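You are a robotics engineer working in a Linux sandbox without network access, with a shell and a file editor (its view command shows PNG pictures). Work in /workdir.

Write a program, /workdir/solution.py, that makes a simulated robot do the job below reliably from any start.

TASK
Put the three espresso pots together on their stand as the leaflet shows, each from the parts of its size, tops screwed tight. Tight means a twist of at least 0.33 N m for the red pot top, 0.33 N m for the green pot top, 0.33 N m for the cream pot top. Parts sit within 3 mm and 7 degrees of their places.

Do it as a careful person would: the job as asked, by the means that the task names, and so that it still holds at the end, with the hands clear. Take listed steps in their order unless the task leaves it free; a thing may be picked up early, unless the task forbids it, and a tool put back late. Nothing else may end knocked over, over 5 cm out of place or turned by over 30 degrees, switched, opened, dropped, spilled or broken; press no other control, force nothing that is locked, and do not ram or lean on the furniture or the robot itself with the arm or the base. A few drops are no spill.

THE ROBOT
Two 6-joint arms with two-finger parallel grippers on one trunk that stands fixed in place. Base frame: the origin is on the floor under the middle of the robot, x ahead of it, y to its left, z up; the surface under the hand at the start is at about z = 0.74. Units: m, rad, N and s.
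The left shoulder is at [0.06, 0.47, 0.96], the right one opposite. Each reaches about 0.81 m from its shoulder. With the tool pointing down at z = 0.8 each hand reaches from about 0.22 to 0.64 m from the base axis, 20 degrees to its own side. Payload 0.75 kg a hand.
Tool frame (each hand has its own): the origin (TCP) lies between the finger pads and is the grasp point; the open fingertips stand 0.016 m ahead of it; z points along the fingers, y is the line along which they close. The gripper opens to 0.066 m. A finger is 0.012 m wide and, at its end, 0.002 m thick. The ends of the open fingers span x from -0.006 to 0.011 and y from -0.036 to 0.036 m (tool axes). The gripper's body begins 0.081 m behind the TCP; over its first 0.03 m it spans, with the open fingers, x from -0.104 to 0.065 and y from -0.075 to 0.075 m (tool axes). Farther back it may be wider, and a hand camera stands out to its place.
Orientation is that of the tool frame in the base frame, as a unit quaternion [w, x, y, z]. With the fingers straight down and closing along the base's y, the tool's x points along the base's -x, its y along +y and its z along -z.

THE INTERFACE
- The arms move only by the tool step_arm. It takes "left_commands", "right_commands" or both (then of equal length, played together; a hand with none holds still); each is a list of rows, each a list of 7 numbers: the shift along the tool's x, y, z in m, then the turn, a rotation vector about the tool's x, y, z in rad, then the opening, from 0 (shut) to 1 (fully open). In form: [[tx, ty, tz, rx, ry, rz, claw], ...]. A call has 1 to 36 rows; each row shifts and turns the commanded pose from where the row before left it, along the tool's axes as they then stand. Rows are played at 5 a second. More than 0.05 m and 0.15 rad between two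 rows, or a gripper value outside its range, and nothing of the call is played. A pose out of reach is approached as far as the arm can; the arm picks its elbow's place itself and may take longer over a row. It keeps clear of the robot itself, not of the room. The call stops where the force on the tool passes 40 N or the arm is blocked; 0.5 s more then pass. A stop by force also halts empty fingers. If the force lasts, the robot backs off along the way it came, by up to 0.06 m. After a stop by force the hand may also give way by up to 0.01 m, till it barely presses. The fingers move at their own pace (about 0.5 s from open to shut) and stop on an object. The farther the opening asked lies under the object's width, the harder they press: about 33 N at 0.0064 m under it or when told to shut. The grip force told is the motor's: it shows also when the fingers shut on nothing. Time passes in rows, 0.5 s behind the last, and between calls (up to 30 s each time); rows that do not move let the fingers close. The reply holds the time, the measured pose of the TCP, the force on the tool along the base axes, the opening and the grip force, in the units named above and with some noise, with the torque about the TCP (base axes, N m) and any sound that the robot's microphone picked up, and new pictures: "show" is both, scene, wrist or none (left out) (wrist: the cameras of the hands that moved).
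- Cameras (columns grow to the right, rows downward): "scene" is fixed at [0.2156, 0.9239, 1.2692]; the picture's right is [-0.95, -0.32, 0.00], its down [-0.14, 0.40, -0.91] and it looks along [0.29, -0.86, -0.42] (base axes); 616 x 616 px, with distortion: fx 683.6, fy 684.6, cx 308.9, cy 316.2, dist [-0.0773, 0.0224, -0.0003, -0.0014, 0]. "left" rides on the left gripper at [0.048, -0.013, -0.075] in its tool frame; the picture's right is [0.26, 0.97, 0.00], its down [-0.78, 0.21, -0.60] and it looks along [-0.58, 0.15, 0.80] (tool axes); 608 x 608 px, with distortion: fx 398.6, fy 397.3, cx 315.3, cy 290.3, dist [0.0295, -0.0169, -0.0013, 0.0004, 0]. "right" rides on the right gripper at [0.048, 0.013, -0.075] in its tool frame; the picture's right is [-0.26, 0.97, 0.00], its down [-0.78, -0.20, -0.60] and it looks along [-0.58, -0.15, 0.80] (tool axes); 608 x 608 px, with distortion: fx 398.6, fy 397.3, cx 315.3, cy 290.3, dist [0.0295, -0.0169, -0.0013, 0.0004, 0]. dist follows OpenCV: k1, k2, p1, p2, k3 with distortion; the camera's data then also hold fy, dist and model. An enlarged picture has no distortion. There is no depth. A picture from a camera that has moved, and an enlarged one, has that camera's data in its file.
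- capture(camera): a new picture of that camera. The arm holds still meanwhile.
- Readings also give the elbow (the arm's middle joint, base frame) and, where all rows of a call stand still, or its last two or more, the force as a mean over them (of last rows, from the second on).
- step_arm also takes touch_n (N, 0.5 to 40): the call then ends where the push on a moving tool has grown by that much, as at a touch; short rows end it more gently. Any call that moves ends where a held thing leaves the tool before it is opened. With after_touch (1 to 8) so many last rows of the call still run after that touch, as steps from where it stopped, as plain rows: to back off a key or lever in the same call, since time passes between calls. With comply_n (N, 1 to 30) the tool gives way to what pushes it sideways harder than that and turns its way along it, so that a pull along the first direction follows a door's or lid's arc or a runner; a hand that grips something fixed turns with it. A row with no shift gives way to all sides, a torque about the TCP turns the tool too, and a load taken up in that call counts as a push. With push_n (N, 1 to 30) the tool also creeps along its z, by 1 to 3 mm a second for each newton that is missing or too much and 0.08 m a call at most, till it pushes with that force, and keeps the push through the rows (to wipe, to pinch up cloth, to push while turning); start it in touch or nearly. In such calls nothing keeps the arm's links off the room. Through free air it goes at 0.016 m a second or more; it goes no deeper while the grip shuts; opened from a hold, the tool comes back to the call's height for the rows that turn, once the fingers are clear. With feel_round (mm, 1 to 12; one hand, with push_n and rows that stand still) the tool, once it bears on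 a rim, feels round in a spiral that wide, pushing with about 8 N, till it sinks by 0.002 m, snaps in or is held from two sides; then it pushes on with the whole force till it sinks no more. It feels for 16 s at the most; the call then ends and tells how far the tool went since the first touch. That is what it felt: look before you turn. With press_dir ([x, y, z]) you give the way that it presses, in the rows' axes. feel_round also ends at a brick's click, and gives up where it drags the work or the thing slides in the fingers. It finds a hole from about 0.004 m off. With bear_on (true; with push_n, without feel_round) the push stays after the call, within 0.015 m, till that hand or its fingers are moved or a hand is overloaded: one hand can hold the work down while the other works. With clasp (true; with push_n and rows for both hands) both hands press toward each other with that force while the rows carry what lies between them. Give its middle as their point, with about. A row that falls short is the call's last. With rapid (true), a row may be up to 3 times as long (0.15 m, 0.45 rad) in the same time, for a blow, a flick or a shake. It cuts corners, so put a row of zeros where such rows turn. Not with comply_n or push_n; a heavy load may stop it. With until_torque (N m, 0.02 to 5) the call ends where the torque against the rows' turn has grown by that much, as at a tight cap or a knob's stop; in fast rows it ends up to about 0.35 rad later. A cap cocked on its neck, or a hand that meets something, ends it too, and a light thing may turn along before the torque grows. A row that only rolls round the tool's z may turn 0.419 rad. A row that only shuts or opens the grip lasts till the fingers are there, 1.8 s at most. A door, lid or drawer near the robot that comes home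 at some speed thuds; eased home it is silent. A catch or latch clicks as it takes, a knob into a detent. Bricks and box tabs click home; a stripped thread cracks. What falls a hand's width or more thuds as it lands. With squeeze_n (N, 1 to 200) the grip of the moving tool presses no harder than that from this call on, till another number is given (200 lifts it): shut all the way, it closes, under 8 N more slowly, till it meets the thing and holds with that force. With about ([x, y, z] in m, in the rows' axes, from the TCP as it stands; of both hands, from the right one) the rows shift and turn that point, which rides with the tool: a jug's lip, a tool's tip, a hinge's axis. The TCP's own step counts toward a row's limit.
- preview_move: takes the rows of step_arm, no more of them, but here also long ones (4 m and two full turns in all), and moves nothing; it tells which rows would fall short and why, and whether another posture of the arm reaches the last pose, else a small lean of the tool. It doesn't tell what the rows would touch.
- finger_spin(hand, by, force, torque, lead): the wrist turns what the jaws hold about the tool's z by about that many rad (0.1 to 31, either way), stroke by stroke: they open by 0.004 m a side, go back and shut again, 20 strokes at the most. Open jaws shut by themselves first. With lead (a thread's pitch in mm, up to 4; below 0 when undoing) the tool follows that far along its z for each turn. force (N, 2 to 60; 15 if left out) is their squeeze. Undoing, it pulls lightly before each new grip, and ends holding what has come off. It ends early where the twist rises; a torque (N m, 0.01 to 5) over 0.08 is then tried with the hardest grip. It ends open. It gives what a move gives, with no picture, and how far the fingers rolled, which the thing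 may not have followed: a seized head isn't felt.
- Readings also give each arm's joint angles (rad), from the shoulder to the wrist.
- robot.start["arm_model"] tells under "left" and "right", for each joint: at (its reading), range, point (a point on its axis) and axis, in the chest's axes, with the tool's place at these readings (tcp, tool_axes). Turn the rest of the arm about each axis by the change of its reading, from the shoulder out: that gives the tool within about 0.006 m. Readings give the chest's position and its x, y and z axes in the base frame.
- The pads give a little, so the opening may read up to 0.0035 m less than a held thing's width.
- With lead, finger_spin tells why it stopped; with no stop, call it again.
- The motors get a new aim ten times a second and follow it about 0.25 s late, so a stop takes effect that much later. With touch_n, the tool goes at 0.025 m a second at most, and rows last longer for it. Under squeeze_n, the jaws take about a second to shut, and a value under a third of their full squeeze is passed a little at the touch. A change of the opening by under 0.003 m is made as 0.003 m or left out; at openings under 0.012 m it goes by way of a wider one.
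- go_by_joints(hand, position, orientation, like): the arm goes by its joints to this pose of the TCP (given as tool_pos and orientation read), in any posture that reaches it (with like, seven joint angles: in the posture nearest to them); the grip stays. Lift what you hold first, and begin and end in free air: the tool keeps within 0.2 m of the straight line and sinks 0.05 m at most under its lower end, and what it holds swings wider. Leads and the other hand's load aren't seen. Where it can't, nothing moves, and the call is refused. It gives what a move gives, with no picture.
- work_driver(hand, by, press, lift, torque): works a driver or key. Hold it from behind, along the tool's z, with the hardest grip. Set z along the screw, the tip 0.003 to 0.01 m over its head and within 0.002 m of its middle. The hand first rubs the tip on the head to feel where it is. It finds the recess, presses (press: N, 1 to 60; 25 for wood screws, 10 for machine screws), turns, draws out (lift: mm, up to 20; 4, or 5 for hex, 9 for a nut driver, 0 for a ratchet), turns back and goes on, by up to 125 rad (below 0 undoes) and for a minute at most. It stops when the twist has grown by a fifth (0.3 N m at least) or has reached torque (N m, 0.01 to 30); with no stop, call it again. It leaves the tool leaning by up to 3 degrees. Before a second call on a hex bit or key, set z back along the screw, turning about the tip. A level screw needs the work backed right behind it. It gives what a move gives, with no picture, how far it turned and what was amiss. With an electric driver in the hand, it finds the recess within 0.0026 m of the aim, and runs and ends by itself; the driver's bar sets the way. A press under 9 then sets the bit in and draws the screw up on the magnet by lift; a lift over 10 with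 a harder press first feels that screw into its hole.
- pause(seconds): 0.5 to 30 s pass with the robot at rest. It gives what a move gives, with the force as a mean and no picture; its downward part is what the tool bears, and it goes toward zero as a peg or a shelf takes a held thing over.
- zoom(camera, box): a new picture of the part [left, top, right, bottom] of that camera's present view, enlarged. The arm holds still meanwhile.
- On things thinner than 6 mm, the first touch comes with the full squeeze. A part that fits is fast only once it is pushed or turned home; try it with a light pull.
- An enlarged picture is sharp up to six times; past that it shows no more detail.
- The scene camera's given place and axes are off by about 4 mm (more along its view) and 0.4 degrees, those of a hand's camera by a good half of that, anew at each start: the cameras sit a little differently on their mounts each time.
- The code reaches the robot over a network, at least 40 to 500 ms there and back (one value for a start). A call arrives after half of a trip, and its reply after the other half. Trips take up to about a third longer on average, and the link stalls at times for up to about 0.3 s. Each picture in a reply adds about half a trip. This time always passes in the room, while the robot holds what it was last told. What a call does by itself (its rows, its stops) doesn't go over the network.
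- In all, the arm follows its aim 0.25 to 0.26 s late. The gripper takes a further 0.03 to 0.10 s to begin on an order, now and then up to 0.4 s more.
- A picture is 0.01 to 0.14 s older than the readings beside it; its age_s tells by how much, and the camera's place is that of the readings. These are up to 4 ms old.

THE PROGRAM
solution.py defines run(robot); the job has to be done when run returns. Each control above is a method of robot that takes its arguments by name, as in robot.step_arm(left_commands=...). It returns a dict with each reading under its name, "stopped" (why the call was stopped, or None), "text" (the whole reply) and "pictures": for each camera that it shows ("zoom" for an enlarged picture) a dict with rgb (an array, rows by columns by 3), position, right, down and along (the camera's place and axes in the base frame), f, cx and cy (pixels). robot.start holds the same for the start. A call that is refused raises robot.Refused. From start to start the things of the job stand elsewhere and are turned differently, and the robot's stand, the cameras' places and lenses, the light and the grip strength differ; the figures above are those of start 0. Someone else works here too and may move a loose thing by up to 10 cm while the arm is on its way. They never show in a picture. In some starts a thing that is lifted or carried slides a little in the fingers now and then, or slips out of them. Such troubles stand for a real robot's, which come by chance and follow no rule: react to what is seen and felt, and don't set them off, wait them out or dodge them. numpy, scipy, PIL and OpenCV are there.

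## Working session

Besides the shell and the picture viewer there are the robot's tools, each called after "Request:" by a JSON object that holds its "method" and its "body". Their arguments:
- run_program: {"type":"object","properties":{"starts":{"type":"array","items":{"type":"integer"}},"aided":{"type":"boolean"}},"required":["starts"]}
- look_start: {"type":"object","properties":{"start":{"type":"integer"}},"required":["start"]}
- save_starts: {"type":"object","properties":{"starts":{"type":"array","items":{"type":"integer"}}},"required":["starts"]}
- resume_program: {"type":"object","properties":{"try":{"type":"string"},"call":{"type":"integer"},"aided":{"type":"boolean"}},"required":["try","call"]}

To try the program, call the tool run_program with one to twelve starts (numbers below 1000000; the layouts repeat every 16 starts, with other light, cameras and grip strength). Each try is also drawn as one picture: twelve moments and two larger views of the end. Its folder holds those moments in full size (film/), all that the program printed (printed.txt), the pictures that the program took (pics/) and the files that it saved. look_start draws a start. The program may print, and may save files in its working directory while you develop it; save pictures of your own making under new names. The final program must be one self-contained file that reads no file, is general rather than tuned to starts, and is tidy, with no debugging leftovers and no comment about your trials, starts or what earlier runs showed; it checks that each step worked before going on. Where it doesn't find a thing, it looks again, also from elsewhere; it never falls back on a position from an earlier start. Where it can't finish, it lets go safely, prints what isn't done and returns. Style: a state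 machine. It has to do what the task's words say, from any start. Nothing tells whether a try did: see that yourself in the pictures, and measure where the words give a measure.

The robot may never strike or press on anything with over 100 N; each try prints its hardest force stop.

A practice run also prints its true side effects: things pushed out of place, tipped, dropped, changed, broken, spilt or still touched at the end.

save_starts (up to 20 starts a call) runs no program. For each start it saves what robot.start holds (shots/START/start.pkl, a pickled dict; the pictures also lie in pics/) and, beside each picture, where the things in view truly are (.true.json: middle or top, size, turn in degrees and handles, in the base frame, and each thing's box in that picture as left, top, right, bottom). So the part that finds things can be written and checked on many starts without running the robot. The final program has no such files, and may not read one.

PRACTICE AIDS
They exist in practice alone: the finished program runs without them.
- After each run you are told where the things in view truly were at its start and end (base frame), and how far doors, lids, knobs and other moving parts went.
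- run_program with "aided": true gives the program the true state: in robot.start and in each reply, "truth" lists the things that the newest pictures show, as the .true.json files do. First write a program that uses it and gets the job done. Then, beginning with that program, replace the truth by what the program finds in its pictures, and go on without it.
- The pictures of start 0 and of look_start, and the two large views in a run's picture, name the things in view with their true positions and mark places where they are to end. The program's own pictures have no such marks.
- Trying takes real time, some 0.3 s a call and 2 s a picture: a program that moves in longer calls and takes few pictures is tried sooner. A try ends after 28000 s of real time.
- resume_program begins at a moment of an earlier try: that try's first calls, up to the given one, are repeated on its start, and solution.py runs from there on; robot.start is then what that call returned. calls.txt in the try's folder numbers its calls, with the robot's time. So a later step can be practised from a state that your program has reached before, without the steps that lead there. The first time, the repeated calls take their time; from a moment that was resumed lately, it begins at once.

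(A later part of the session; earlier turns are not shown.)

```bash
cd /workdir; cat src/42_parts.py src/45_search.py
```

```text
# ---------------------------------------------------------------- the parts

SIZES = ("small", "medium", "large")
SPINS = np.arange(20) * np.pi / 10

# Colours, as the ranges of log(red / green) and log(blue / green).
METAL = (-0.04, 0.08), (-0.12, 0.04)
RED = (0.6, 5.0), (-0.8, 0.5)
GREEN = (-1.5, -0.25), (-0.6, -0.15)
CREAM = (0.0, 0.26), (-0.45, -0.06)
BROWN = (0.22, 0.45), (-0.7, -0.38)


class Part:
    """A thing on the table. Lengths in the class attributes are in mm.

    LIFTS: the heights over the table at which it may stand. TOPPLED: the tilts, in degrees, at which it may lie.
    LEAST: the support from which a fit counts as a find. PATCH: where its colour is taken, as shares
    of its first rim. SQUEEZE: the grip in N. ENTRY: the height over its place at which it is still free.
    """

    LIFTS, TOPPLED, LEAST, PATCH, COLOURS = (0, 4, 8, 12), (), 0.4, (0.4, 0.7), (METAL,) * 3
    PLAY, TIPS, CLEAR = (0.002, 0.0005, 0.002, 0.01, 0.15, 0.05), (-7, 0, 7), 0.65
    STOP, ASKEW, SLACK, HOLD, OFF_CENTRE, TIPPY = -1, ((2, 5),), 3.5, 0, 4.5, False
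    level, bite, nose, tight = 0.0, 0.0, 0.0, True
    RESTS_ON, SQUEEZE, ENTRY, PITCHES, AWKWARD, SPINS = None, 10, 8, np.arange(-16, 22) / 20, 1.0, SPINS

    def __init__(self, size):
        self.size, self.name = size, f"{SIZES[size]} {type(self).__name__.lower()}"
        self.pose, self.lost_at, self.placed, self.setbacks, self.failures = None, None, False, 0, []
        self.shape = self.held_shape = self.form(4 * size, 8 * size)
        self.middle = np.array([0, 0, self.shape.height * 0.7])

    def colours(self, pose, view):
        """Pixels of its own colour in a view. On its side, what does not face upward may mirror the table."""
        if lying(pose):
            heights = np.linspace(0.15, 0.8, 16) * self.shape.height
            facing = unit((unit(view.eye - pose[:3, 3]) + [0, 0, 1]) @ pose[:3, :2])
            patch = np.c_[np.outer([*self.shape.walls(heights)][1], facing), heights]
        else:
            radius, height = np.array(self.shape.rims[0][:2]) * MM
            patch = np.vstack([ring_edge(radius * share, height, count=16)[:, :3] for share in self.PATCH])
        pixels = view.project(apply(pose, patch))
        return list(view.sample(pixels)[view.shows(pixels)])

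    def likeness(self, colours):
        """How well some pixels agree with its colour, from 0 to 1."""
        if not colours:
            return 0.0
        red, green, blue = np.median(colours, 0) + 1
        hue, (low, high) = np.log([red / green, blue / green]), np.transpose(self.COLOURS[self.size])
        return np.exp(-0.5 * (length(hue - np.clip(hue, low, high)) / 0.08) ** 2)

    def oriented(self, pose, views):
        """The pose turned to agree with the views; most parts look the same all round."""
        return pose

    def unease(self, poses, distance, angle):
        """How much each tool pose is like those at which something has gone wrong with it."""
        return sum(np.exp(-(length((poses - failure)[:, :3, 3]) / distance) ** 2
                          - ((poses - failure)[:, :3, :3] ** 2).sum((1, 2)) / 2 / angle ** 2)
                   for failure in self.failures) + np.zeros(len(poses))

    def points(self):
        return np.vstack([ring_edge(radius, height, count=8)[:, :3] for height, _, radius in self.shape.slices])

    def levelled(self, pose):
        """The pose made upright about its first rim, if it nearly is."""
        rim = shift(z=self.shape.rims[0][1] * MM)
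        return shift(*(pose @ rim)[:3, 3]) @ turn(Z, yaw_of(pose)) @ inverse(rim) if tilt_of(pose) < 4 * DEG else pose

    def over(self):
        """The height over a grasp at which the fingertips are clear of it."""
        return self.shape.radius + 10 * MM if lying(self.pose) else self.depth + self.bite + 7 * MM

    def hover(self):
        """The height over its place at which it is clear of what takes it."""
        return max(self.ENTRY * MM, -self.level) + 6 * MM

    def lowest(self, pose):
        """The height of its lowest point at a pose."""
        return pose[2, 3] + (self.shape.slices[:, 0] * pose[2, 2] - self.shape.slices[:, 2] * np.sin(tilt_of(pose))).min()

    def distance(self, points):
        """How far points are from the cylinder round it."""
        local = apply(inverse(self.pose), points)
        return np.maximum(np.hypot(local[..., X], local[..., Y]) - self.shape.radius,
                          np.abs(local[..., Z] - self.shape.height / 2) - self.shape.height / 2)

    def restings(self):
        """Its poses when it has toppled onto the origin."""
        poses = [turn(Y, tilt * DEG) @ turn(Z, np.pi / 10) for tilt in self.TOPPLED]
        return [shift(*-apply(pose, self.middle)[:2], -self.lowest(pose)) @ pose for pose in poses]

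    def slants(self):
        """Its poses at all the slants that it may have after a fall, with its middle at the origin."""
        tilts = (0, 14, 28, 45) + (66, 86, 106, 130, 155, 180) * bool(self.TOPPLED)
        return [turn(Z, heading) @ turn(Y, tilt) @ turn(Z, -heading) @ shift(*-self.middle) for tilt in np.array(tilts) * DEG
                for heading in np.linspace(0, 2 * np.pi, int(18 * np.sin(tilt)) + 1, endpoint=False)]

    def rim(self, pose):
        return apply(pose, [0, 0, self.shape.rims[0][1] * MM])

    def overlies(self, pose, other):
        """Whether it would lie on top of the other part at this pose, and not so evenly as to be mistaken for it."""
        offset = self.rim(pose) - other.rim(other.pose)
        return offset[Z] > -3 * MM and length(offset) > 5 * MM

    def clashes(self, pose, other):
        """Whether it would be in the other part's place at this pose."""
        apart = length((apply(pose, self.middle) - apply(other.pose, other.middle))[:2])
        return apart < 0.7 * (self.shape.radius + other.shape.radius) and {type(self), type(other)} != {Cup, Basket}

    def grasps(self, pitch):
        """Sets of like tool poses in the part's frame. The pads touch it at a depth under its top, a bite behind their tips."""
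        pad = Fingers.TIP + [2 * MM * np.sin(2 * pitch), 0, -self.bite]
        return [turn(Z, SPINS) @ shift(z=self.shape.height - self.depth) @ tool_down(0, pitch) @ shift(*-pad)]


class Boiler(Part):
    TOPPLED, SQUEEZE, ENTRY, SLACK, CLEAR = (101,), 20, 9, 5.5, 0.55

    def form(self, wider, taller):
        neck, base, top = 22.65 + wider, 32 + wider, 50 + taller
        self.width, self.depth, self.bite = 2 * neck * MM, 2.5 * MM, 5.5 * MM
        return Lathe([(0, 0, base), (2.5, 0, base), (top - 14.1, neck - 4.4, neck + 1.5), (top - 14, neck - 4.4, neck + 2.4),
                      (top - 10.6, neck - 4.4, neck + 2.4), (top - 10.5, neck - 4.4, neck), (top, neck - 4.4, neck)],
                     [(neck - 4.4, top, 1, 0), (neck, top, 0, 0), (neck + 2.4, top - 10.6, 0, 0), (base, 2.5, 0, 0)],
                     faceted=(-1, top - 14.05), ribs=[(base + 0.05, 2.5, neck + 1.55, top - 14.1)])


class Basket(Part):
    LIFTS, TOPPLED, LEAST, SQUEEZE = (0, 8, 11), (64, 76), 0.4, 10
    ENTRY, STOP, RESTS_ON, PITCHES, AWKWARD = 19, 19, Boiler, np.r_[np.arange(-18, 19) / 10, 0.85, 0.95], 0.7
    ASKEW, HOLD, TIPPY, TIPS = ((2, 5), (10, 19)), 20, True, range(-21, 22, 7)

    def form(self, wider, taller):
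        flange, cup, top = 21.9 + wider, 17.3 + wider, 46 + taller
        floor, neck = top - 20.5, top - 32
        self.width, self.depth, self.bite = 2 * flange * MM, 4 * MM, 7 * MM
        self.level, self.nose = (4.5 - top) * MM, floor * MM
        return Lathe([(0, 0, 4.5), (neck, 0, 4.5), (floor, 0, cup), (floor + 0.1, cup - 1.2, cup), (top - 4.3, cup - 1.2, cup),
                      (top - 4.2, cup - 1.2, flange), (top - 3.2, cup - 1.2, flange), (top - 3.1, cup - 1.2, cup),
                      (top, cup - 1.2, cup)],
                     [(cup - 1.4, top, 1, 0), (flange - 0.15, top - 3.2, 0, 0), (cup - 0.15, floor, 0, 0), (4.5, 0, 0, 0)],
                     [(4.5, 0, 4.5, neck, 0), (4.5, neck, cup, floor, 0), (cup, floor, cup, top - 5, 0)])


class Gasket(Part):
    LIFTS, LEAST, PATCH, OFF_CENTRE, TIPS = (0, 8, 15), 0.45, (0.91,), 3, range(-30, 31, 10)
    ENTRY, STOP, RESTS_ON, level, PLAY = 5.5, 5.5, Basket, -3 * MM, (0.003, 0.001, 0.003, 0.1, 0.1, 0.1)

    def __init__(self, size):
        """In the fingers it may be brighter or darker than what is behind it."""
        super().__init__(size)
        outer, inner = (rim[0] for rim in self.shape.rims)
        self.held_shape = Lathe([(0.7, inner, outer), (3.2, inner, outer)],
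                                [(radius, z, 0, 0) for z in (3.2, 0.75) for radius in (outer, inner)])

    def form(self, wider, taller):
        outer = 22.5 + wider
        self.width, self.depth = 4.5 * MM, 2.7 * MM
        return Lathe([(0, outer - 4.5, outer), (3.5, outer - 4.5, outer)], [(outer, 3.3, -1, 0), (outer - 4.5, 3.3, 1, 0)])

    def grasps(self, pitch):
        """It is taken by its wall, so that it stays round."""
        wall, height = self.shape.radius - self.width / 2, (0.8 + 3.5 * abs(np.sin(pitch))) * MM
        return [turn(Z, SPINS) @ shift(z=height) @ tool_down(0, pitch) @ shift(y=side * wall) @ shift(*-Fingers.TIP) for side in (1, -1)]


class Disc(Part):
    LIFTS, LEAST, SQUEEZE, OFF_CENTRE = (0, 8, 15), 0.55, 8, 3
    ENTRY, STOP, RESTS_ON, level = 4.3, 4.3, Basket, -2.4 * MM

    def form(self, wider, taller):
        outer = 22.5 + wider
        self.width, self.depth, self.bite = 2 * outer * MM, 0.5 * MM, 3.3 * MM
        return Lathe([(0, 0, outer - 7.5), (2.9, 0, outer - 7.5), (3, 0, outer), (4, 0, outer)], [(outer - 0.45, 4, 0, 0)])


class Top(Part):
    """Its frame is turned so that the handle is at the middle of the last side."""

    TOPPLED, COLOURS, SQUEEZE, ENTRY, SLACK = (86,), (RED, GREEN, CREAM), 200, 13, 6
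    RESTS_ON, PITCHES, AWKWARD, HANDLE = Boiler, np.arange(-8, 9) / 10, 2.0, -np.pi / 10
    PLAY = 0.002, 0.002, 0.002, 0.05, 0.05, 0.05

    def form(self, wider, taller):
        rim, waist, collar, top = 31.05 + wider, 24.5 + wider, 26.6 + wider, 63 + taller
        self.width, self.depth, self.slope = 2.6 * MM, 14 * MM, np.arctan2(rim - waist, top - 18)
        self.level, self.span, self.tight = -3.5 * MM, (2 * rim - 26) * MM, False
        self.turned, self.twists, self.push, self.drift = 0.0, [], 14, 0.0
        return Lathe([(0, 0, collar), (16, 0, collar), (17.9, 0, waist), (18, waist - 2.55, waist), (top, rim - 2.55, rim)],
                     [(rim, top, 0, 0), (rim - 2.55, top, 1, 0), (collar, 0.5, 0, 0), (waist + 0.05, 18.4, 0, 0)],
                     faceted=(17.5, top + 1), ribs=[(waist + 0.1, 18.5, rim + 0.05, top)])

    def grasps(self, pitch):
        """It is too wide for the gripper, and is taken by a side that has neither handle nor spout."""
        wall = (self.shape.radius - self.width / 2) * np.cos(np.pi / 10) - self.depth * np.tan(self.slope)
        sides = turn(Z, self.HANDLE + np.array([1, 2, 3, 4, 6, 7, 8, 9]) * np.pi / 5)
        return [sides @ shift(wall, 0, self.shape.height - self.depth) @ turn(Y, self.slope) @ turn(Z, way * np.pi / 2)
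                @ shift(x=8 * MM * np.sin(pitch)) @ tool_down(0, pitch) @ shift(*-Fingers.TIP) for way in (1, -1)]

    def oriented(self, pose, views):
        """The pose turned by whole sides, so that the handle is where the views show a dark grey stripe."""
        poses, score = pose @ turn(Z, SPINS[::2]), np.r_[0.1, np.zeros(9)]
        stripes = [(self.shape.radius + out * MM, side * MM, self.shape.height - 7 * MM)
                   for side in (-10, 0, 10) for out in (8, 12, 16, 20)]
        for view in views:
            pixels = view.project(apply(poses @ turn(Z, self.HANDLE), stripes))
            left, middle, right = np.log(view.sample(pixels) + 8).reshape(10, 3, 4, 3).swapaxes(0, 1)
            darker = np.clip(np.minimum(left.max(-1), right.max(-1)) - middle.max(-1), -0.1, 0.6)
            score += ((darker * (np.ptp(middle, axis=-1) < 0.35) - 0.1) * view.shows(pixels)[:, 4:8]).mean(1)
        return poses[score.argmax()]

    def distance(self, points):
        handle = apply(self.pose @ turn(Z, self.HANDLE), [self.shape.radius + 12 * MM, 0, self.shape.height - 15 * MM])
        return np.minimum(super().distance(points), length(points - handle) - 20 * MM)

    def rises(self):
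        """By how much the twist of each stroke lay over that of the first, free-running ones."""
        return np.array(self.twists) - (np.median(self.twists[:5]) if self.twists else 0)

    def hub(self, lean):
        """The point of the tool that stays in the middle of the rim while the spread fingers turn the top.

        Fingers that lean far stay back a little, to keep their tips off the far wall.
        """
        back = max(0, lean - 0.5) * (18 - 4 * self.size)
        return np.array([2 + 12 * lean - back * np.cos(lean), 0, back * np.sin(lean)]) * MM

    def spread(self, way, shares):
        """The tool poses at these shares (from 1 to -1) of a stroke."""
        rim = shift(*apply(self.pose, [0, 0, self.shape.height]))
        return rim @ tool_down(way.heading + way.half * np.asarray(shares), way.lean) @ shift(*-self.hub(way.lean))


class Lid(Part):
    LIFTS, LEAST, PATCH, COLOURS, SQUEEZE = (0, 4, 8), 0.45, (0.55, 0.8), (RED, GREEN, CREAM), 20
    RESTS_ON, level, SPINS, ENTRY = Top, -6 * MM, SPINS[::2], 9

    def form(self, wider, taller):
        rim = 31 + wider
        self.width, self.depth, self.bite = 15 * MM, 4 * MM, 7 * MM
        return Lathe([(0, 0, rim - 4.5), (5.9, 0, rim - 4.5), (6, 0, rim), (8.1, 0, rim), (16.6, 0, 6.5), (16.7, 0, 4.4),
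                      (31.5, 0, 7.5), (33, 0, 6)],
                     [(rim, 8.1, 0, 0), (7.55, 31.5, 0, 0), (4.6, 16.8, 0, 0)], [(4.65, 17.5, 7.55, 31.5, 1)], faceted=(5.95, 15))


class Cup(Part):
    """A holder on the tray: no part of a pot, but in the way."""

    LIFTS, LEAST, COLOURS = (8,), 0.5, (BROWN,) * 3

    def form(self, wider, taller):
        outer, top = 19.2 + wider, 27 + taller
        return Lathe([(0, outer - 4, outer), (top, outer - 4, outer)],
                     [(outer - 4, top, 1, 0), (outer, top, 0, 0), (outer, 0.3, 0, 0)], [(outer, 0, outer, top, 0)])


STEPS = Boiler, Basket, Gasket, Disc, Top, Lid


# ---------------------------------------------------------------- searching the table

class Plan:
    """A view redrawn as seen from straight above, where every level circle is a circle again.

    Its clutter tells how much there is round each point of edges that run in all directions.
    """

    SIZE, STEP = 512, 1.25 * MM
    WAVES = 2 * np.pi * (np.fft.fftfreq(SIZE, STEP)[None] + 1j * np.fft.fftfreq(SIZE, STEP)[:, None])
    WAVE_NUMBERS = np.linspace(0, np.abs(WAVES).max(), 2000)
    WAVE_INDEX = np.searchsorted(WAVE_NUMBERS, np.abs(WAVES[:, :SIZE // 2 + 1]) * 0.9999)

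    def __init__(self, view, middle=None):
        self.eye = view.eye
        if middle is None:
            middle = view.eye + view.pose[:3, 2] * 0.85 * (TABLE - view.eye[2]) / view.pose[2, 2]
< truncated lines 283-343 >
...360, 2) * DEG
    best, best_yaw = np.zeros((2,) + rings[0].shape, np.float32)
    for yaw in yaws:
        seats = Stand.SEATS[:, :2] @ turn(Z, yaw)[:2, :2].T / area.STEP
        score = sum(cv2.warpAffine(ring, np.c_[np.eye(2), -seat], area.size) for ring, seat in zip(rings, seats))
        best_yaw[score > best] = yaw
        best = np.maximum(best, score)
    fits = [Fit(Stand(), shift(*place, TABLE) @ turn(Z, best_yaw[index]), [0.01, 0.01, 0.003, 0.005, 0.005, 0.05], [view],
                np.array([6, 5, 4, 3, 3]) * MM) for place, index in area.peaks(best, 4, 5 * MM)]
    return max((fit for fit in fits if fit.support > 0.3), key=lambda fit: fit.support, default=None)


def best_views(part, pose, views, count):
    """The views that show most of the part, from the nearest."""
    points = apply(pose, part.shape.rings[:60:5, :3])
    shown = [view.shows(view.project(points)).mean() for view in views]
    worth = [share ** 2 * view.scale(pose[:3, 3]) * unit(view.eye - pose[:3, 3])[2] for share, view in zip(shown, views)]
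    return [views[k] for k in np.argsort(worth)[::-1][:count] if shown[k] > 0.25]


def spun(part, pose, view, reach, hiders=()):
    """The pose slid, and turned about the part's axis, to where the view shows the part best."""
    spins = np.arange(-2, 2) * np.pi / 20 if part.shape.faceted[1] else [0]
    return max((slid(part.shape, pose @ turn(Z, spin), [view], reach, hiders) for spin in spins), key=lambda s: s[1])[0]


def loose_fit(part, poses, view, reach, hiders):
    """The best fit of a part within reach of any of these poses."""
    return surest(Fit(part.shape, spun(part, pose, view, reach, hiders), [0.005, 0.005, 0.004, 0.08, 0.08, 0.3], [view],
                      FINE, hiders) for pose in poses)


def toppled_finds(part, middle, view, reach, hiders=(), turns=36):
    """Poses and merits, the best first, of a part that lies on the table where the view shows a point."""
    finds, ray = [], middle - view.eye
    for resting in part.restings():
        place = view.eye + ray * (TABLE + apply(resting, part.middle)[Z] - view.eye[Z]) / ray[Z]
        poses = shift(*place[:2], TABLE + MM) @ turn(Z, np.arange(turns) * 2 * np.pi / turns) @ resting
        finds += [slid(part.shape, pose, [view], reach, hiders) for pose in poses]
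    finds = [(pose, merit * (1 + part.likeness(part.colours(pose, view)))) for pose, merit in finds]
    return sorted(finds, key=lambda find: -find[1])


def toppled_fit(part, middle, view, hiders):
    """The best fit of a part that lies on its side round a point."""
    poses = [pose for reach in (8, 14, 24) for pose, _ in toppled_finds(part, middle, view, reach * MM, hiders)[:12]]
    fit = loose_fit(part, poses, view, 4 * MM, hiders)
    for _ in range(2):
        pivot = shift(*apply(fit.pose, part.middle))
        closer = 0.03 * (view.eye - pivot[:3, 3])
        moves = [turn(axis, angle) for axis in (X, Y, Z) for angle in (-0.09, 0.09)] + [shift(*closer), shift(*-closer)]
        fit = surest([fit, loose_fit(part, pivot @ np.array(moves) @ inverse(pivot) @ fit.pose, view, 4 * MM, hiders)])
    return fit


def tumbled_fit(part, place, levels, view, reach, hiders):
    """The best fit of a part that rests at any slant on one of these levels, round a place."""
    poses = [shift(*place, level - part.lowest(slant)) @ slant for level in levels for slant in part.slants()]
    finds = sorted((slid(part.shape, pose, [view], reach) for pose in poses), key=lambda find: -find[1])
    return loose_fit(part, [pose for pose, _ in finds[:8]], view, 4 * MM, hiders)


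def judged(part, pose, views, hiders=(), reach=7 * MM):
    """The part's pose near this one, and by how much the views bear it out more than a find needs."""
    views = best_views(part, pose, views, 3)
    fits = [Fit(part.shape, spun(part, pose, view, reach, hiders), [0.006, 0.006, 0.004, 0.08, 0.08, 0.3], [view],
                np.array([4, 3, 2, 1.5]) * MM, hiders) for view in views]
    if not fits:
        return pose, -1.0
    likeness = part.likeness([colour for fit, view in zip(fits, views) for colour in part.colours(fit.pose, view)])
    hits = np.array([fit.support * (fit.count + 10) for fit in fits])
    support = hits.sum() / (sum(fit.count for fit in fits) + 10 * len(fits))
    return fits[hits.argmax()].pose, support * likeness - part.LEAST - 0.07 * lying(pose)


def leant(part, pose, angle=12 * DEG):
    """The pose tipped each way about the part's rim, as when it stands on the edge of a board."""
    pivots = pose @ shift(z=part.shape.rims[0][1] * MM) @ turn(Z, np.arange(6) * np.pi / 3)
    return pivots @ turn(Y, angle) @ inverse(pivots) @ pose


def near(parts, pose, distance=0.12):
    return [part for part in parts if length(part.pose[:2, 3] - pose[:2, 3]) < distance]


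class Search:
    """A search for parts in some views of an area."""

    def __init__(self, views, area):
        self.views, self.area, self.plans = views, area, [Plan(view) for view in views]

    def pooled(self, scores, height):
        shown = sum(plan.onto(self.area, plan.shown, height) for plan in self.plans)
        return np.sqrt(sum(np.maximum(score, 0) ** 2 for score in scores) / (1 + shown))

    def judge(self, part, poses, known):
        return sorted((judged(part, pose, self.views, near(known, pose)) for pose in poses), key=lambda find: -find[1])

    def standing(self, part, known):
        """Finds at the places where the part's rims seem to show."""
        rims = [(radius * MM * (0.97 if part.shape.is_faceted(z * MM) else 1), z * MM) for radius, z, *_ in part.shape.rims[:2]]
        levels = TABLE + np.array(part.LIFTS) * MM
        scores = np.array([self.pooled((sum(plan.circles(self.area, radius, level + z) for radius, z in rims)
                                        for plan in self.plans), level + rims[0][1]) for level in levels])
        finds = self.judge(part, [shift(*place, levels[scores[:, row, column].argmax()]) for place, (row, column)
                                  in self.area.peaks(self.area.clear(scores.max(0), known), 16)], known)
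        doubtful = [pose for pose, merit in finds[:2] if part.shape.faceted[1] and -0.15 < merit and finds[0][1] < 0.25]
        return finds + [find for pose in doubtful for find in self.judge(part, leant(part, pose), known)]

    def toppled(self, part, known):
        """Finds of the part, not upright, at the places where something is unaccounted for."""
        level, leads = TABLE + 20 * MM, []
        score = self.area.clear(self.pooled((plan.onto(self.area, plan.clutter, level) for plan in self.plans), level), known)
        for place, _ in self.area.peaks(score, 16, 20 * MM) if part.TOPPLED else ():
            views = best_views(part, shift(*place, TABLE), self.views, 2)
            firsts = [toppled_finds(part, np.r_[place, level], view, 20 * MM, turns=24)[0] for view in views]
            leads += [(merit, apply(pose, part.middle), view) for (pose, merit), view in zip(firsts, views)]
        leads = sorted(leads, key=lambda lead: -lead[0])[:10]
        return self.judge(part, [toppled_fit(part, middle, view, near(known, shift(*middle))).pose for _, middle, view in leads], known)

    def tumbled(self, part, known):
        """Finds of the part at any slant, also on and against other things, round where it was lost."""
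        finds = []
        for offset in sorted(itertools.product((-0.055, 0, 0.055), repeat=2), key=length) if part.lost_at is not None else ():
            place = part.lost_at[:2] + offset
            hosts = near(known, shift(*place), 75 * MM)
            tops = {round(host.rim(host.pose)[Z] / 0.02) * 0.02 - 5 * MM for host in hosts}
            levels = [BOARD] + sorted(top for top in tops if top > BOARD + 15 * MM)[-2:]
            for view in best_views(part, shift(*place, levels[-1]), self.views, 2):
                pose, merit = judged(part, tumbled_fit(part, place, levels, view, 30 * MM, hosts).pose, self.views, hosts)
                if all(part.overlies(pose, other) for other in known if part.clashes(pose, other)):
                    finds.append((pose, merit))
            if any(merit > 0.15 for _, merit in finds):
                break
        return finds

    def find(self, wanted, known):
        """Gives a pose to each wanted part that is seen, the surest first."""
        wanted, known = list(wanted), list(known)
        for method in (self.standing, self.toppled, self.tumbled):
            finds = [(merit, part, pose) for part in wanted for pose, merit in method(part, known)]
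            for merit, part, pose in sorted(finds, key=lambda find: -find[0]):
                free = method == self.tumbled or not any(part.clashes(pose, other) for other in known)
                if merit > 0 and part in wanted and free:
                    part.pose = part.oriented(part.levelled(pose), best_views(part, pose, self.views, 3))
                    wanted.remove(part)
                    known.append(part)


def find_leaflet(views, stand):
    """The leaflet's pose behind the stand; None if it isn't seen."""
    poses = shift(0.71, stand[1, 3], TABLE) @ turn(Z, np.arange(-20, 21, 4) * DEG)
    start = max((slid(Leaflet(), pose, views, 0.13) for pose in poses), key=lambda s: s[1])[0]
    fit = Fit(Leaflet(), start, [0.02, 0.02, 0.002, 0.005, 0.005, 0.1], views, np.array([10, 7, 5, 3, 2]) * MM)
    return fit.pose if fit.support > 0.42 else None


def redness(view, points):
    """How red the view is at those of the points that it shows."""
    pixels = view.project(points)
    colours = view.sample(pixels)[view.shows(pixels)] + 1
    return np.log(colours[:, 0] / colours[:, 1])


def bare_spots(views):
    """Places on the bare table, which is greener than the boards on it; the easiest to reach first."""
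    places = np.array(sorted(itertools.product(np.arange(0.31, 0.66, 0.02), np.arange(-0.5, 0.51, 0.02), [TABLE]),
                             key=lambda place: abs(place[Y]) + 0.5 * abs(place[X] - 0.4)))
    limits = {hand: 0.08 + np.percentile(np.hstack([redness(view, places) for view in views if view.hand is hand]), 15)
              for hand in {view.hand for view in views}}
    patch = np.vstack([ring_edge(radius * MM, 0, count=radius)[:, :3] for radius in (6, 14, 22, 30, 38, 46)])
    found = []
    for place in places:
        steepest = sorted(views, key=lambda view: length(view.eye[:2] - place[:2]))[:6]
        greens = [redness(view, place + patch) < limits[view.hand] for view in steepest]
        shares = [green.mean() for green in greens if len(green) > 0.9 * len(patch)]
        found += [shift(*place)] if shares and min(shares) > 0.97 else []
    return found


# ---------------------------------------------------------------- close looks

def examined(part, view, hiders=()):
    """The best fit of a loose part round where it is thought to be."""
    fits = [loose_fit(part, [shift(z=rise * MM) @ part.pose for rise in (0, -5, 5, 10)], view, 14 * MM, hiders)]
    if lying(part.pose) and part.TOPPLED:
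        fits.append(toppled_fit(part, apply(part.pose, part.middle), view, hiders))
    elif fits[0].support < 0.7:
        fits.append(loose_fit(part, leant(part, part.levelled(fits[0].pose)), view, 14 * MM, hiders))
    return surest(fits)


def held_fit(part, view, tool):
    """The best fit of a part in the fingers, where it may have slid, swung or tipped."""
    shape, axes = part.held_shape, tool[:3, :3]
    fit = surest(Fit(shape, part.pose, part.PLAY, [view], reaches, axes=axes) for reaches in (FINE[2:], np.r_[3 * MM, FINE]))
    upward, count = part.pose[:3, Z] @ axes, fit.count
    pads = tool @ shift(*Fingers.TIP) @ shift(z=-part.bite) @ turn(Y, np.arctan2(upward[X], upward[Z]))

    def worth(fit):
        return fit.support * min(1, fit.count / (0.9 * count + 1))

    def best(poses):
        return max((Fit(shape, pose, [0.002, 0.001, 0.002, 0.1, 0.1, 0.1], [view], FINE[1:], axes=axes) for pose in poses), key=worth)

    if fit.support < part.CLEAR:
        moves = [shift(x * MM) @ turn(Y, swing * DEG) @ turn(X, tip * DEG)
                 for x, swing, tip in itertools.product((-3, 0, 3), range(-30, 31, 10), part.TIPS)]
        finds = sorted((slid(shape, pose, [view], 8 * MM, axes=axes) for pose in pads @ np.array(moves) @ inverse(pads) @ part.pose),
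                       key=lambda find: -find[1])
        others = [fit, best(pose for pose, _ in finds[:12])]
        moves = [nudged(np.eye(4), way * step) for step in np.diag([0.002, 0.001, 0.002, 0.05, 0.05, 0.1]) for way in (-2, -1, 1, 2)]
        for other in others[:]:
            for _ in range(3):
                better = best(pads @ np.array(moves) @ inverse(pads) @ other.pose)
                if worth(better) < worth(other) + 0.02:
                    break
                others.append(other := better)
        other = max(others, key=worth)
        fit = other if worth(other) > max(fit.support + 0.03, part.CLEAR - 0.2) else fit
    if not part.shape.faceted[1]:
        fit.pose = fit.pose @ turn(Z, -yaw_of(inverse(part.pose) @ fit.pose))
    return fit


def seat_fit(seat, view, hiders, reach=4 * MM):
    """The fit of something that stands firm and level, and is known to a few millimetres. It may have been turned."""
    fits = []
    for spin in np.arange(-3, 3) * np.pi / 30 if seat.shape.faceted[1] else [0]:
        pose = seat.pose @ turn(Z, spin)
        fits += [Fit(seat.shape, pose, [0.005, 0.005, 0.0005, 0.002, 0.002, 0.05], [view], FINE[1:], hiders, start)
                 for start in (pose, slid(seat.shape, pose, [view], reach, hiders)[0])]
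    return surest(fits)


def flat_fit(part, view, hiders):
    """The fit of a part that is known to a few millimetres, in a view too flat to tell its distance."""
    ray = unit(apply(part.pose, part.middle) - view.eye)
    across = unit(np.cross(ray, [0, 0, 1]))
    axes = np.c_[across, np.cross(ray, across), ray]
    return surest(Fit(part.shape, part.pose, [0.003, 0.003, 0.001, 0.02, 0.02, 0.02], [view], FINE, hiders, start, axes)
                  for start in (part.pose, slid(part.shape, part.pose, [view], 5 * MM, hiders, axes)[0]))


def placed_fit(part, view, hiders):
    """The fit of a part that was put in its place: level, unless it clearly rides on an edge or lies astray."""
    level = seat_fit(Body(part.shape, spun(part, part.pose, view, 3 * MM, hiders)), view, hiders)
    starts = [level.pose] + [spun(part, pose, view, (4 + lift / 2) * MM, hiders) for lift, tilt in part.ASKEW
                             for pose in leant(part, shift(z=lift * MM) @ part.pose, tilt * DEG)]
    free = surest(Fit(part.shape, start, [0.004, 0.004, 0.002, 0.06, 0.06, 0.2], [view], FINE[1:], hiders) for start in starts)
    fit = level if level.support > 0.88 * free.support else free
    astray = examined(part, view, hiders) if fit.support < part.CLEAR else fit
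    return astray if astray.support > fit.support + 0.08 else fit
```

```bash
cd /workdir; cat src/50_hand.py src/60_plan.py
```

```text
# ---------------------------------------------------------------- an arm with its camera

class Hand(Arm):
    """An arm that looks with its camera."""

    def __init__(self, robot, side):
        super().__init__(robot, side)
        self.lens = robot.start["pictures"][side]
        self.sightings, self.parked = [], False
        self.load, self.load_pose = None, None

    def look(self, at=None, radius=None):
        """A new view; enlarged to this radius round a point, if one is given."""
        camera = self.pose() @ self.mount
        if at is None:
            picture = self.robot.capture(camera=self.side)["pictures"][self.side]
        else:
            whole = View(self.lens, camera)
            half = int(np.clip(radius * whole.scale(at), 60, whole.size.min() // 2))
            column, row = np.clip(whole.project(at), half, whole.size - half).astype(int).tolist()
            box = [column - half, row - half, column + half, row + half]
            picture = self.robot.zoom(camera=self.side, box=box)["pictures"]["zoom"]
        return self.view_of(picture)

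    def view_of(self, picture):
        view = View(picture, self.pose() @ self.mount)
        view.hand, view.joints = self, self.q.copy()
        view.cover([apply(self.pose(), hull) for hull in Fingers(self.opening).hulls()])
        return view

    def points(self):
        """Points of the fingers and of what they hold, in the tool frame."""
        held = [apply(self.load_pose, self.load.points())] if self.load else []
        return np.vstack([Fingers(self.claw * FULL_OPENING if self.claw else self.opening).points()] + held)

    def find_mount(self, picture):
        """Corrects the camera's place on the gripper by where it sees the fingers. True if it saw them well."""
        fingers, view = Fingers(self.opening), View(picture, self.mount)
        start = slid(fingers, np.eye(4), [view], 12 * MM)[0]
        fit = Fit(fingers, np.eye(4), [4 * MM] * 3 + [0.003] * 3, [view],
                  np.array([5, 4, 3, 2, 1, 0.6]) * MM, start=start)
        if fit.support > 0.6:
            self.mount = inverse(fit.pose) @ self.mount
        return fit.support > 0.6

    def facing(self, target, distance, orientation):
        """The tool pose in this orientation that has the target between the fingertips in the picture."""
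        eye = self.mount[:3, 3]
        pose = orientation.copy()
        pose[:3, 3] = target - orientation[:3, :3] @ (eye + distance * unit(Fingers.TIP + [6 * MM, 0, 0] - eye))
        return pose

    def heading_to(self, point):
        return np.arctan2(point[1] - self.shoulder[1], point[0] - self.shoulder[0])


class Calibration:
    """The errors of both arms, and the stand's place, from sightings of the stand."""

    OFFSETS = [12, 12, 12, 40, 40, 40]
    FLEX = [10] * 6
    BASE = [10, 5, 2, 3, 3, 1]
    MOUNT = [0.5, 0.3, 0.4, 1.5, 2, 1]
    SPREAD = np.array([OFFSETS, FLEX, BASE, MOUNT]) * 1e-3
    USUAL_FLEX = np.array([0, -5, -8, -6, 4, 0]) * 1e-3

    def __init__(self, hands, stand):
        self.hands, self.stand, self.first = hands, stand, stand
        self.mounts = [hand.mount for hand in hands]
        self.values = np.zeros(3 + 24 * len(hands))

    def add(self, view, fit):
        """Notes where the stand was relative to the camera, and how sure that is."""
        axes = np.kron(np.eye(2), view.pose[:3, :3])
        doubt = np.linalg.inv(fit.information + np.eye(6)) + np.diag([0.4 * MM] * 3 + [0.0015] * 3) ** 2
        weight = np.linalg.cholesky(np.linalg.inv(axes.T @ doubt @ axes)).T
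        view.hand.sightings.append((view.joints, inverse(view.pose) @ fit.pose, weight))

    def adopt(self, values):
        self.values = values
        self.stand = nudged(self.first, np.array([values[0], values[1], 0, 0, 0, values[2] * 4]) * 0.03)
        for hand, mount, own in zip(self.hands, self.mounts, values[3:].reshape(-1, 4, 6) * self.SPREAD):
            hand.offsets, hand.flex = own[0], own[1] + self.USUAL_FLEX
            hand.base = nudged(shift(*hand.shoulder), own[2]) @ shift(*-hand.shoulder)
            hand.mount = nudged(np.eye(4), own[3]) @ mount

    def misses(self, values):
        self.adopt(values)
        found = [values]
        for hand in self.hands:
            if hand.sightings:
                joints, seen, weights = map(np.array, zip(*hand.sightings))
                expected = inverse(hand.pose(joints) @ hand.mount) @ self.stand
                twist = Rotation.from_matrix(seen[:, :3, :3] @ np.swapaxes(expected[:, :3, :3], 1, 2)).as_rotvec()
                found.append((weights @ np.c_[seen[:, :3, 3] - expected[:, :3, 3], twist][..., None]).ravel())
        return np.concatenate(found)

    def solve(self):
        values = self.values
        for width in (100, 5, 3, 3):
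            misses = self.misses(values)
            slope = np.stack([self.misses(values + step) - misses for step in np.eye(len(values)) * 1e-5], 1) / 1e-5
            weights = np.where(np.arange(len(misses)) < len(values), 1, 1 / (1 + (misses / width) ** 2))
            values = values - np.linalg.solve(slope.T @ (slope * weights[:, None]), slope.T @ (weights * misses))
        self.adopt(values)


# ---------------------------------------------------------------- planning

Transfer = namedtuple("Transfer", "cost hand grasp place final")
Strokes = namedtuple("Strokes", "cost hand heading lean half")


def box_points(*spans):
    """Points on the faces of a box given in mm."""
    axes = [np.linspace(low, high, int((high - low) / 28) + 2) for low, high in spans]
    return np.array([point for point in itertools.product(*axes) if any(map(tuple.__contains__, spans, point))]) * MM


class Room:
    """Where everything is, and how well a hand can work there."""

    WALL, RACK, TALLEST, DETOUR = 0.88, 0.53, TABLE + 85 * MM, 1.8
    BODY = np.vstack([box_points((-24, 30), (-76, 76), (-104, -72)), box_points((45, 65), (-26, 26), (-92, -67)),
                      box_points((-110, -45), (-30, 30), (-142, -92)), box_points((-38, 36), (-38, 38), (-220, -125))])

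    def __init__(self):
        self.stand, self.seats, self.leaflet, self.bare, self.left_end = None, [], None, [], 0.58
        self.parts = {(kind, size): kind(size) for kind in STEPS + (Cup,) for size in range(3)}

    def known(self, *without):
        return [part for part in self.parts.values() if part.pose is not None and part not in without]

    def pot(self, size):
        """The parts of a pot that are in their places, from the bottom up."""
        return [self.parts[kind, size] for kind in STEPS if self.parts[kind, size].placed]

    def set_stand(self, pose):
        self.stand = pose
        self.seats = [Body(ring, pose @ shift(*seat)) for ring, seat in zip(Stand.RINGS, Stand.SEATS)]

    def seat_of(self, part):
        return self.parts[part.RESTS_ON, part.size] if part.RESTS_ON else self.seats[part.size]

    def place_of(self, part):
        """Where a part belongs: upright, on the axis of what takes it."""
        seat = self.seat_of(part)
        return shift(*apply(seat.pose, [0, 0, seat.shape.height])) @ shift(z=part.level) @ turn(Z, yaw_of(seat.pose))

    def clearance(self, points, without=()):
        """The least distance from each set of points to the wall, the rack beside the table, the leaflet and the parts."""
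        least = np.minimum(self.WALL - points[..., X], np.maximum(self.left_end - points[..., Y], self.RACK - points[..., X])).min(-1)
        if self.leaflet is not None:
            x, y, z = np.moveaxis(apply(inverse(self.leaflet @ Leaflet.FACE), points), -1, 0)
            least = np.minimum(least, np.max([-x, np.abs(y) - Leaflet.HALF_WIDTH, z - Leaflet.HEIGHT], 0).min(-1))
        for part in self.known(*without):
            close = (length(points - part.pose[:3, 3]) < 0.14).any(-1)
            if close.any():
                least[close] = np.minimum(least[close], part.distance(points[close]).min(-1))
        return least

    def hand_clearance(self, poses, opening, touched=(), floor=BOARD):
        """The clearance of a hand at each pose. The fingers may be near the touched parts and the floor."""
        fingers, body = apply(poses, Fingers(opening).points()), apply(poses, self.BODY)
        least = np.min([self.clearance(fingers, touched) + 3 * MM, self.clearance(body), body[..., Z].min(-1) - BOARD], 0)
        return np.where(fingers[..., Z].min(-1) < floor, -1, least)

    def effort(self, hand, poses, opening, touched=(), floor=BOARD):
        """How awkward each pose is for a hand: stretched, near a joint's end, or near things. Infinite if impossible."""
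        q = hand.joints(np.stack([poses, shift(z=30 * MM) @ poses]))
        margin, cost = hand.margin(q).min(0), np.full(len(poses), np.inf)
        able = margin > -0.01
        if able.any():
            gap = self.hand_clearance(poses[able], opening, touched, floor)
            cost[able] = (3 * np.maximum(1.3 - q[0, able, 2], 0) ** 2 + np.interp(margin[able], (-0.01, 0.04, 0.25), (5, 0.42, 0))
                          + 0.03 * length(q[0, able, 3::2]) + 0.02 * length((q[0, able] - hand.q)[:, 3::2])
                          + np.interp(gap / MM, (-2, 4, 16), (8, 0.75, 0), left=np.inf))
        return cost

    def taking(self, hand, part, pose, grasps):
        """The effort of each grasp (in the part's frame) of a part at a pose."""
        touched = [part] + [other for other in self.pot(part.size) if length(other.pose[:2, 3] - pose[:2, 3]) < 20 * MM]
        poses, floor = pose @ grasps, min(part.lowest(pose) - 2 * MM, BOARD + 8 * MM)
        return self.effort(hand, poses, part.width + 14 * MM, touched, floor) + 0.2 * part.unease(poses, 0.15, 0.3)

    def putting(self, hand, part, place, grasp, spins):
        """The least effort of bringing a part, held by a grasp, to a place, and the place turned accordingly."""
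        places = place @ turn(Z, spins)
        cost = self.taking(hand, part, place, turn(Z, spins) @ grasp)
        return cost.min(), places[cost.argmin()]

    def transfer(self, hand, part, pose, place, final, spins):
        """The easiest way for a hand to take a part from a pose to a place."""
        best, weight = Transfer(np.inf, hand, None, None, final), 1.5 if final else 1
        for pitch in sorted(part.PITCHES, key=abs):
            awkward = part.AWKWARD * pitch ** 2 + 0.2 * max(-pitch, 0)
            for grasps in part.grasps(pitch) if awkward < best.cost else ():
                cost = awkward + self.taking(hand, part, pose, grasps)
                if cost.min() < best.cost:
                    further, turned = self.putting(hand, part, place, grasps[cost.argmin()], spins)
                    if cost.min() + weight * further < best.cost:
                        best = Transfer(cost.min() + weight * further, hand, grasps[cost.argmin()], turned, final)
        return best

    def spots(self, part):
        """Free places, on the stand's deck or the bare table, at which a part can be set down on its way."""
        rings = np.array([ring.radius for ring in Stand.RINGS])
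        found = [self.stand @ shift(*spot) for spot in Stand.SPOTS
                 if not lying(part.pose) and (length(Stand.SEATS - spot) - rings).min() > part.shape.radius + 2 * MM]
        found = [pose for pose in found if not near(self.known(part), pose, 60 * MM)]
        for pose in self.bare:
            if len(found) < 8 and all(length(pose[:2, 3] - other[:2, 3]) > 0.07 for other in found):
                found += [] if near(self.known(part), pose, 0.11) else [pose]
        return found

    def route(self, hands, part):
        """The next transfer of a part: to its place or, where that is much easier, to a spot for a new grip."""
        place = self.place_of(part)
        best = min((self.transfer(hand, part, part.pose, place, True, part.SPINS) for hand in hands), key=lambda way: way.cost)
        spots = self.spots(part)
        stops = [(spot, part.SPINS) for spot in spots]
        if lying(part.pose):
            stops += [(spot @ turn(Z, spin) @ resting, [0])
                      for spot in spots[:4] for spin in SPINS[::2] for resting in part.restings()[:1]]
        detour = self.DETOUR + 0.5 * part.TIPPY
        for stop, spins in stops if best.cost > detour + 0.5 else ():
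            way = min((self.transfer(hand, part, part.pose, stop, False, spins) for hand in hands), key=lambda way: way.cost)
            for hand in hands if way.cost + detour < best.cost else ():
                cost = way.cost + detour + self.transfer(hand, part, way.place, place, True, part.SPINS).cost
                best = way._replace(cost=cost) if cost < best.cost else best
        return best

    def strokes(self, hands, top):
        """The easiest way to turn a top with the fingers spread inside its rim."""
        ways = []
        for hand, lean, aside in itertools.product(hands, np.arange(0, 0.9, 0.05), (0, -0.2, 0.2)):
            way = Strokes(0, hand, hand.heading_to(top.pose[:3, 3]) + aside, lean, np.clip(0.2 / (lean + 0.01), 0.42, 0.9))
            cost = self.effort(hand, top.spread(way, np.linspace(-1, 1, 5)), top.span, self.pot(top.size))
            ways.append(way._replace(cost=cost.max() + 0.6 * lean ** 2 + abs(aside)))
        return min(ways, key=lambda way: way.cost)

    def pinch(self, hand, boiler, way):
        """The easiest tool pose for a pinch of a boiler's neck that closes along a way."""
        found = []
        for pitch in np.arange(-4, 10) / 10:
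            poses = shift(z=5.5 * MM) @ boiler.pose @ boiler.grasps(pitch)[0]
            cost = self.effort(hand, poses, FULL_OPENING, self.pot(boiler.size))
            cost += pitch ** 2 + 4 * (1 - np.abs(poses[:, :2, Y] @ way))
            found.append((cost.min(), poses[cost.argmin()]))
        return min(found, key=lambda one: one[0])[1]

    def sighting(self, hand, target, distance, heading, lean, twist=np.eye(4)):
        """A free tool pose that faces a target, leant no more than it needs to be; None if there is none."""
        for farther, more in itertools.product((1, 1.3), np.arange(0, 1.15, 0.05)):
            pose = hand.facing(target, distance * farther, tool_down(heading, lean + more) @ twist)
            pose[Y, 3], pose[Z, 3] = min(pose[Y, 3], self.left_end - 0.13), max(pose[Z, 3], TABLE + 0.13)
            if hand.margin(hand.joints(pose)) > 0.1 and self.hand_clearance(pose[None], FULL_OPENING)[0] > 20 * MM:
                return pose
        return None

    def vantage(self, hand, pose, part, thing, hiders=()):
        """A tool pose a little above this one, from which the camera sees much of a thing, for the work on a part."""
        offsets = np.array(list(itertools.product((-50, -25, 0, 25, 50), (-50, -25, 0, 25, 50), (20, 45, 70)))) * MM
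        poses = np.array([shift(*offset) for offset in offsets]) @ pose
        points = np.vstack([hand.points(), self.BODY])
        gaps = np.minimum(*(self.clearance(apply(ends, points), [hand.load]) for ends in (poses, (poses + pose) / 2)))
        able = (hand.margin(hand.joints(poses)) > 0.02) & (gaps > min(gaps.max(), 8 * MM) - MM)
        view, best, most = hand.view_of(hand.lens), shift(z=20 * MM) @ pose, 0
        favours = (1 - 3 * length(offsets)) * 0.6 ** part.unease(poses, 30 * MM, 0.3)
        for tool, favour in zip(poses[able], favours[able]):
            view.pose = tool @ hand.mount
            load = [Body(hand.load.shape, tool @ hand.load_pose)] if hand.load else []
            slant = length(unit(view.eye - apply(thing.pose, [0, 0, thing.shape.height]))[:2])
            pixels = Outline(thing.shape, thing.pose, view, load + list(hiders)).pixels
            worth = np.clip(np.minimum(pixels, view.size - pixels).min(1) / 60, 0, 1).sum() * favour * min(1, 0.5 + slant)
            best, most = (tool, worth) if worth > most else (best, most)
        return best

    def path(self, hand, pose):
        """The lowest joint path to a pose that keeps clear of what is known, and above what may be unknown."""
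        shares = np.linspace(0, 1, 41)[:, None]
        line = hand.q + (hand.joints(pose) - hand.q) * np.clip(1.4 * shares - 0.2, 0, 1)
        hump = np.clip(4 * np.minimum(shares, 1 - shares), 0, 1)
        points, best, least = np.vstack([hand.points(), self.BODY]), None, np.inf
        for lift, fold in sorted(itertools.product((0, 0.05, 0.1, 0.15, 0.2, 0.3, 0.4, 0.55, 0.7), (0, 0.25, 0.5)), key=sum):
            path = np.clip(line + hump * [0, -lift - fold / 2, fold, 0, -fold / 2, 0], *JOINT_RANGE)
            poses = hand.pose(path)
            swept, tools = apply(poses, points), poses[:, :3, 3]
            gaps = np.stack([self.clearance(swept, [hand.load]), swept[..., Z].min(-1) - self.TALLEST])
            wanted = np.minimum(*(gaps[:, [end]] - 2 * MM + 0.3 * length(tools - tools[end]) for end in (0, -1)))
            lack = (np.minimum(wanted, (15 if hand.load else 35) * MM) - gaps).max()
            best, least = (path, lack) if lack < least else (best, least)
            if least <= 0:
                break
        return np.vstack([hand.q, best])
```

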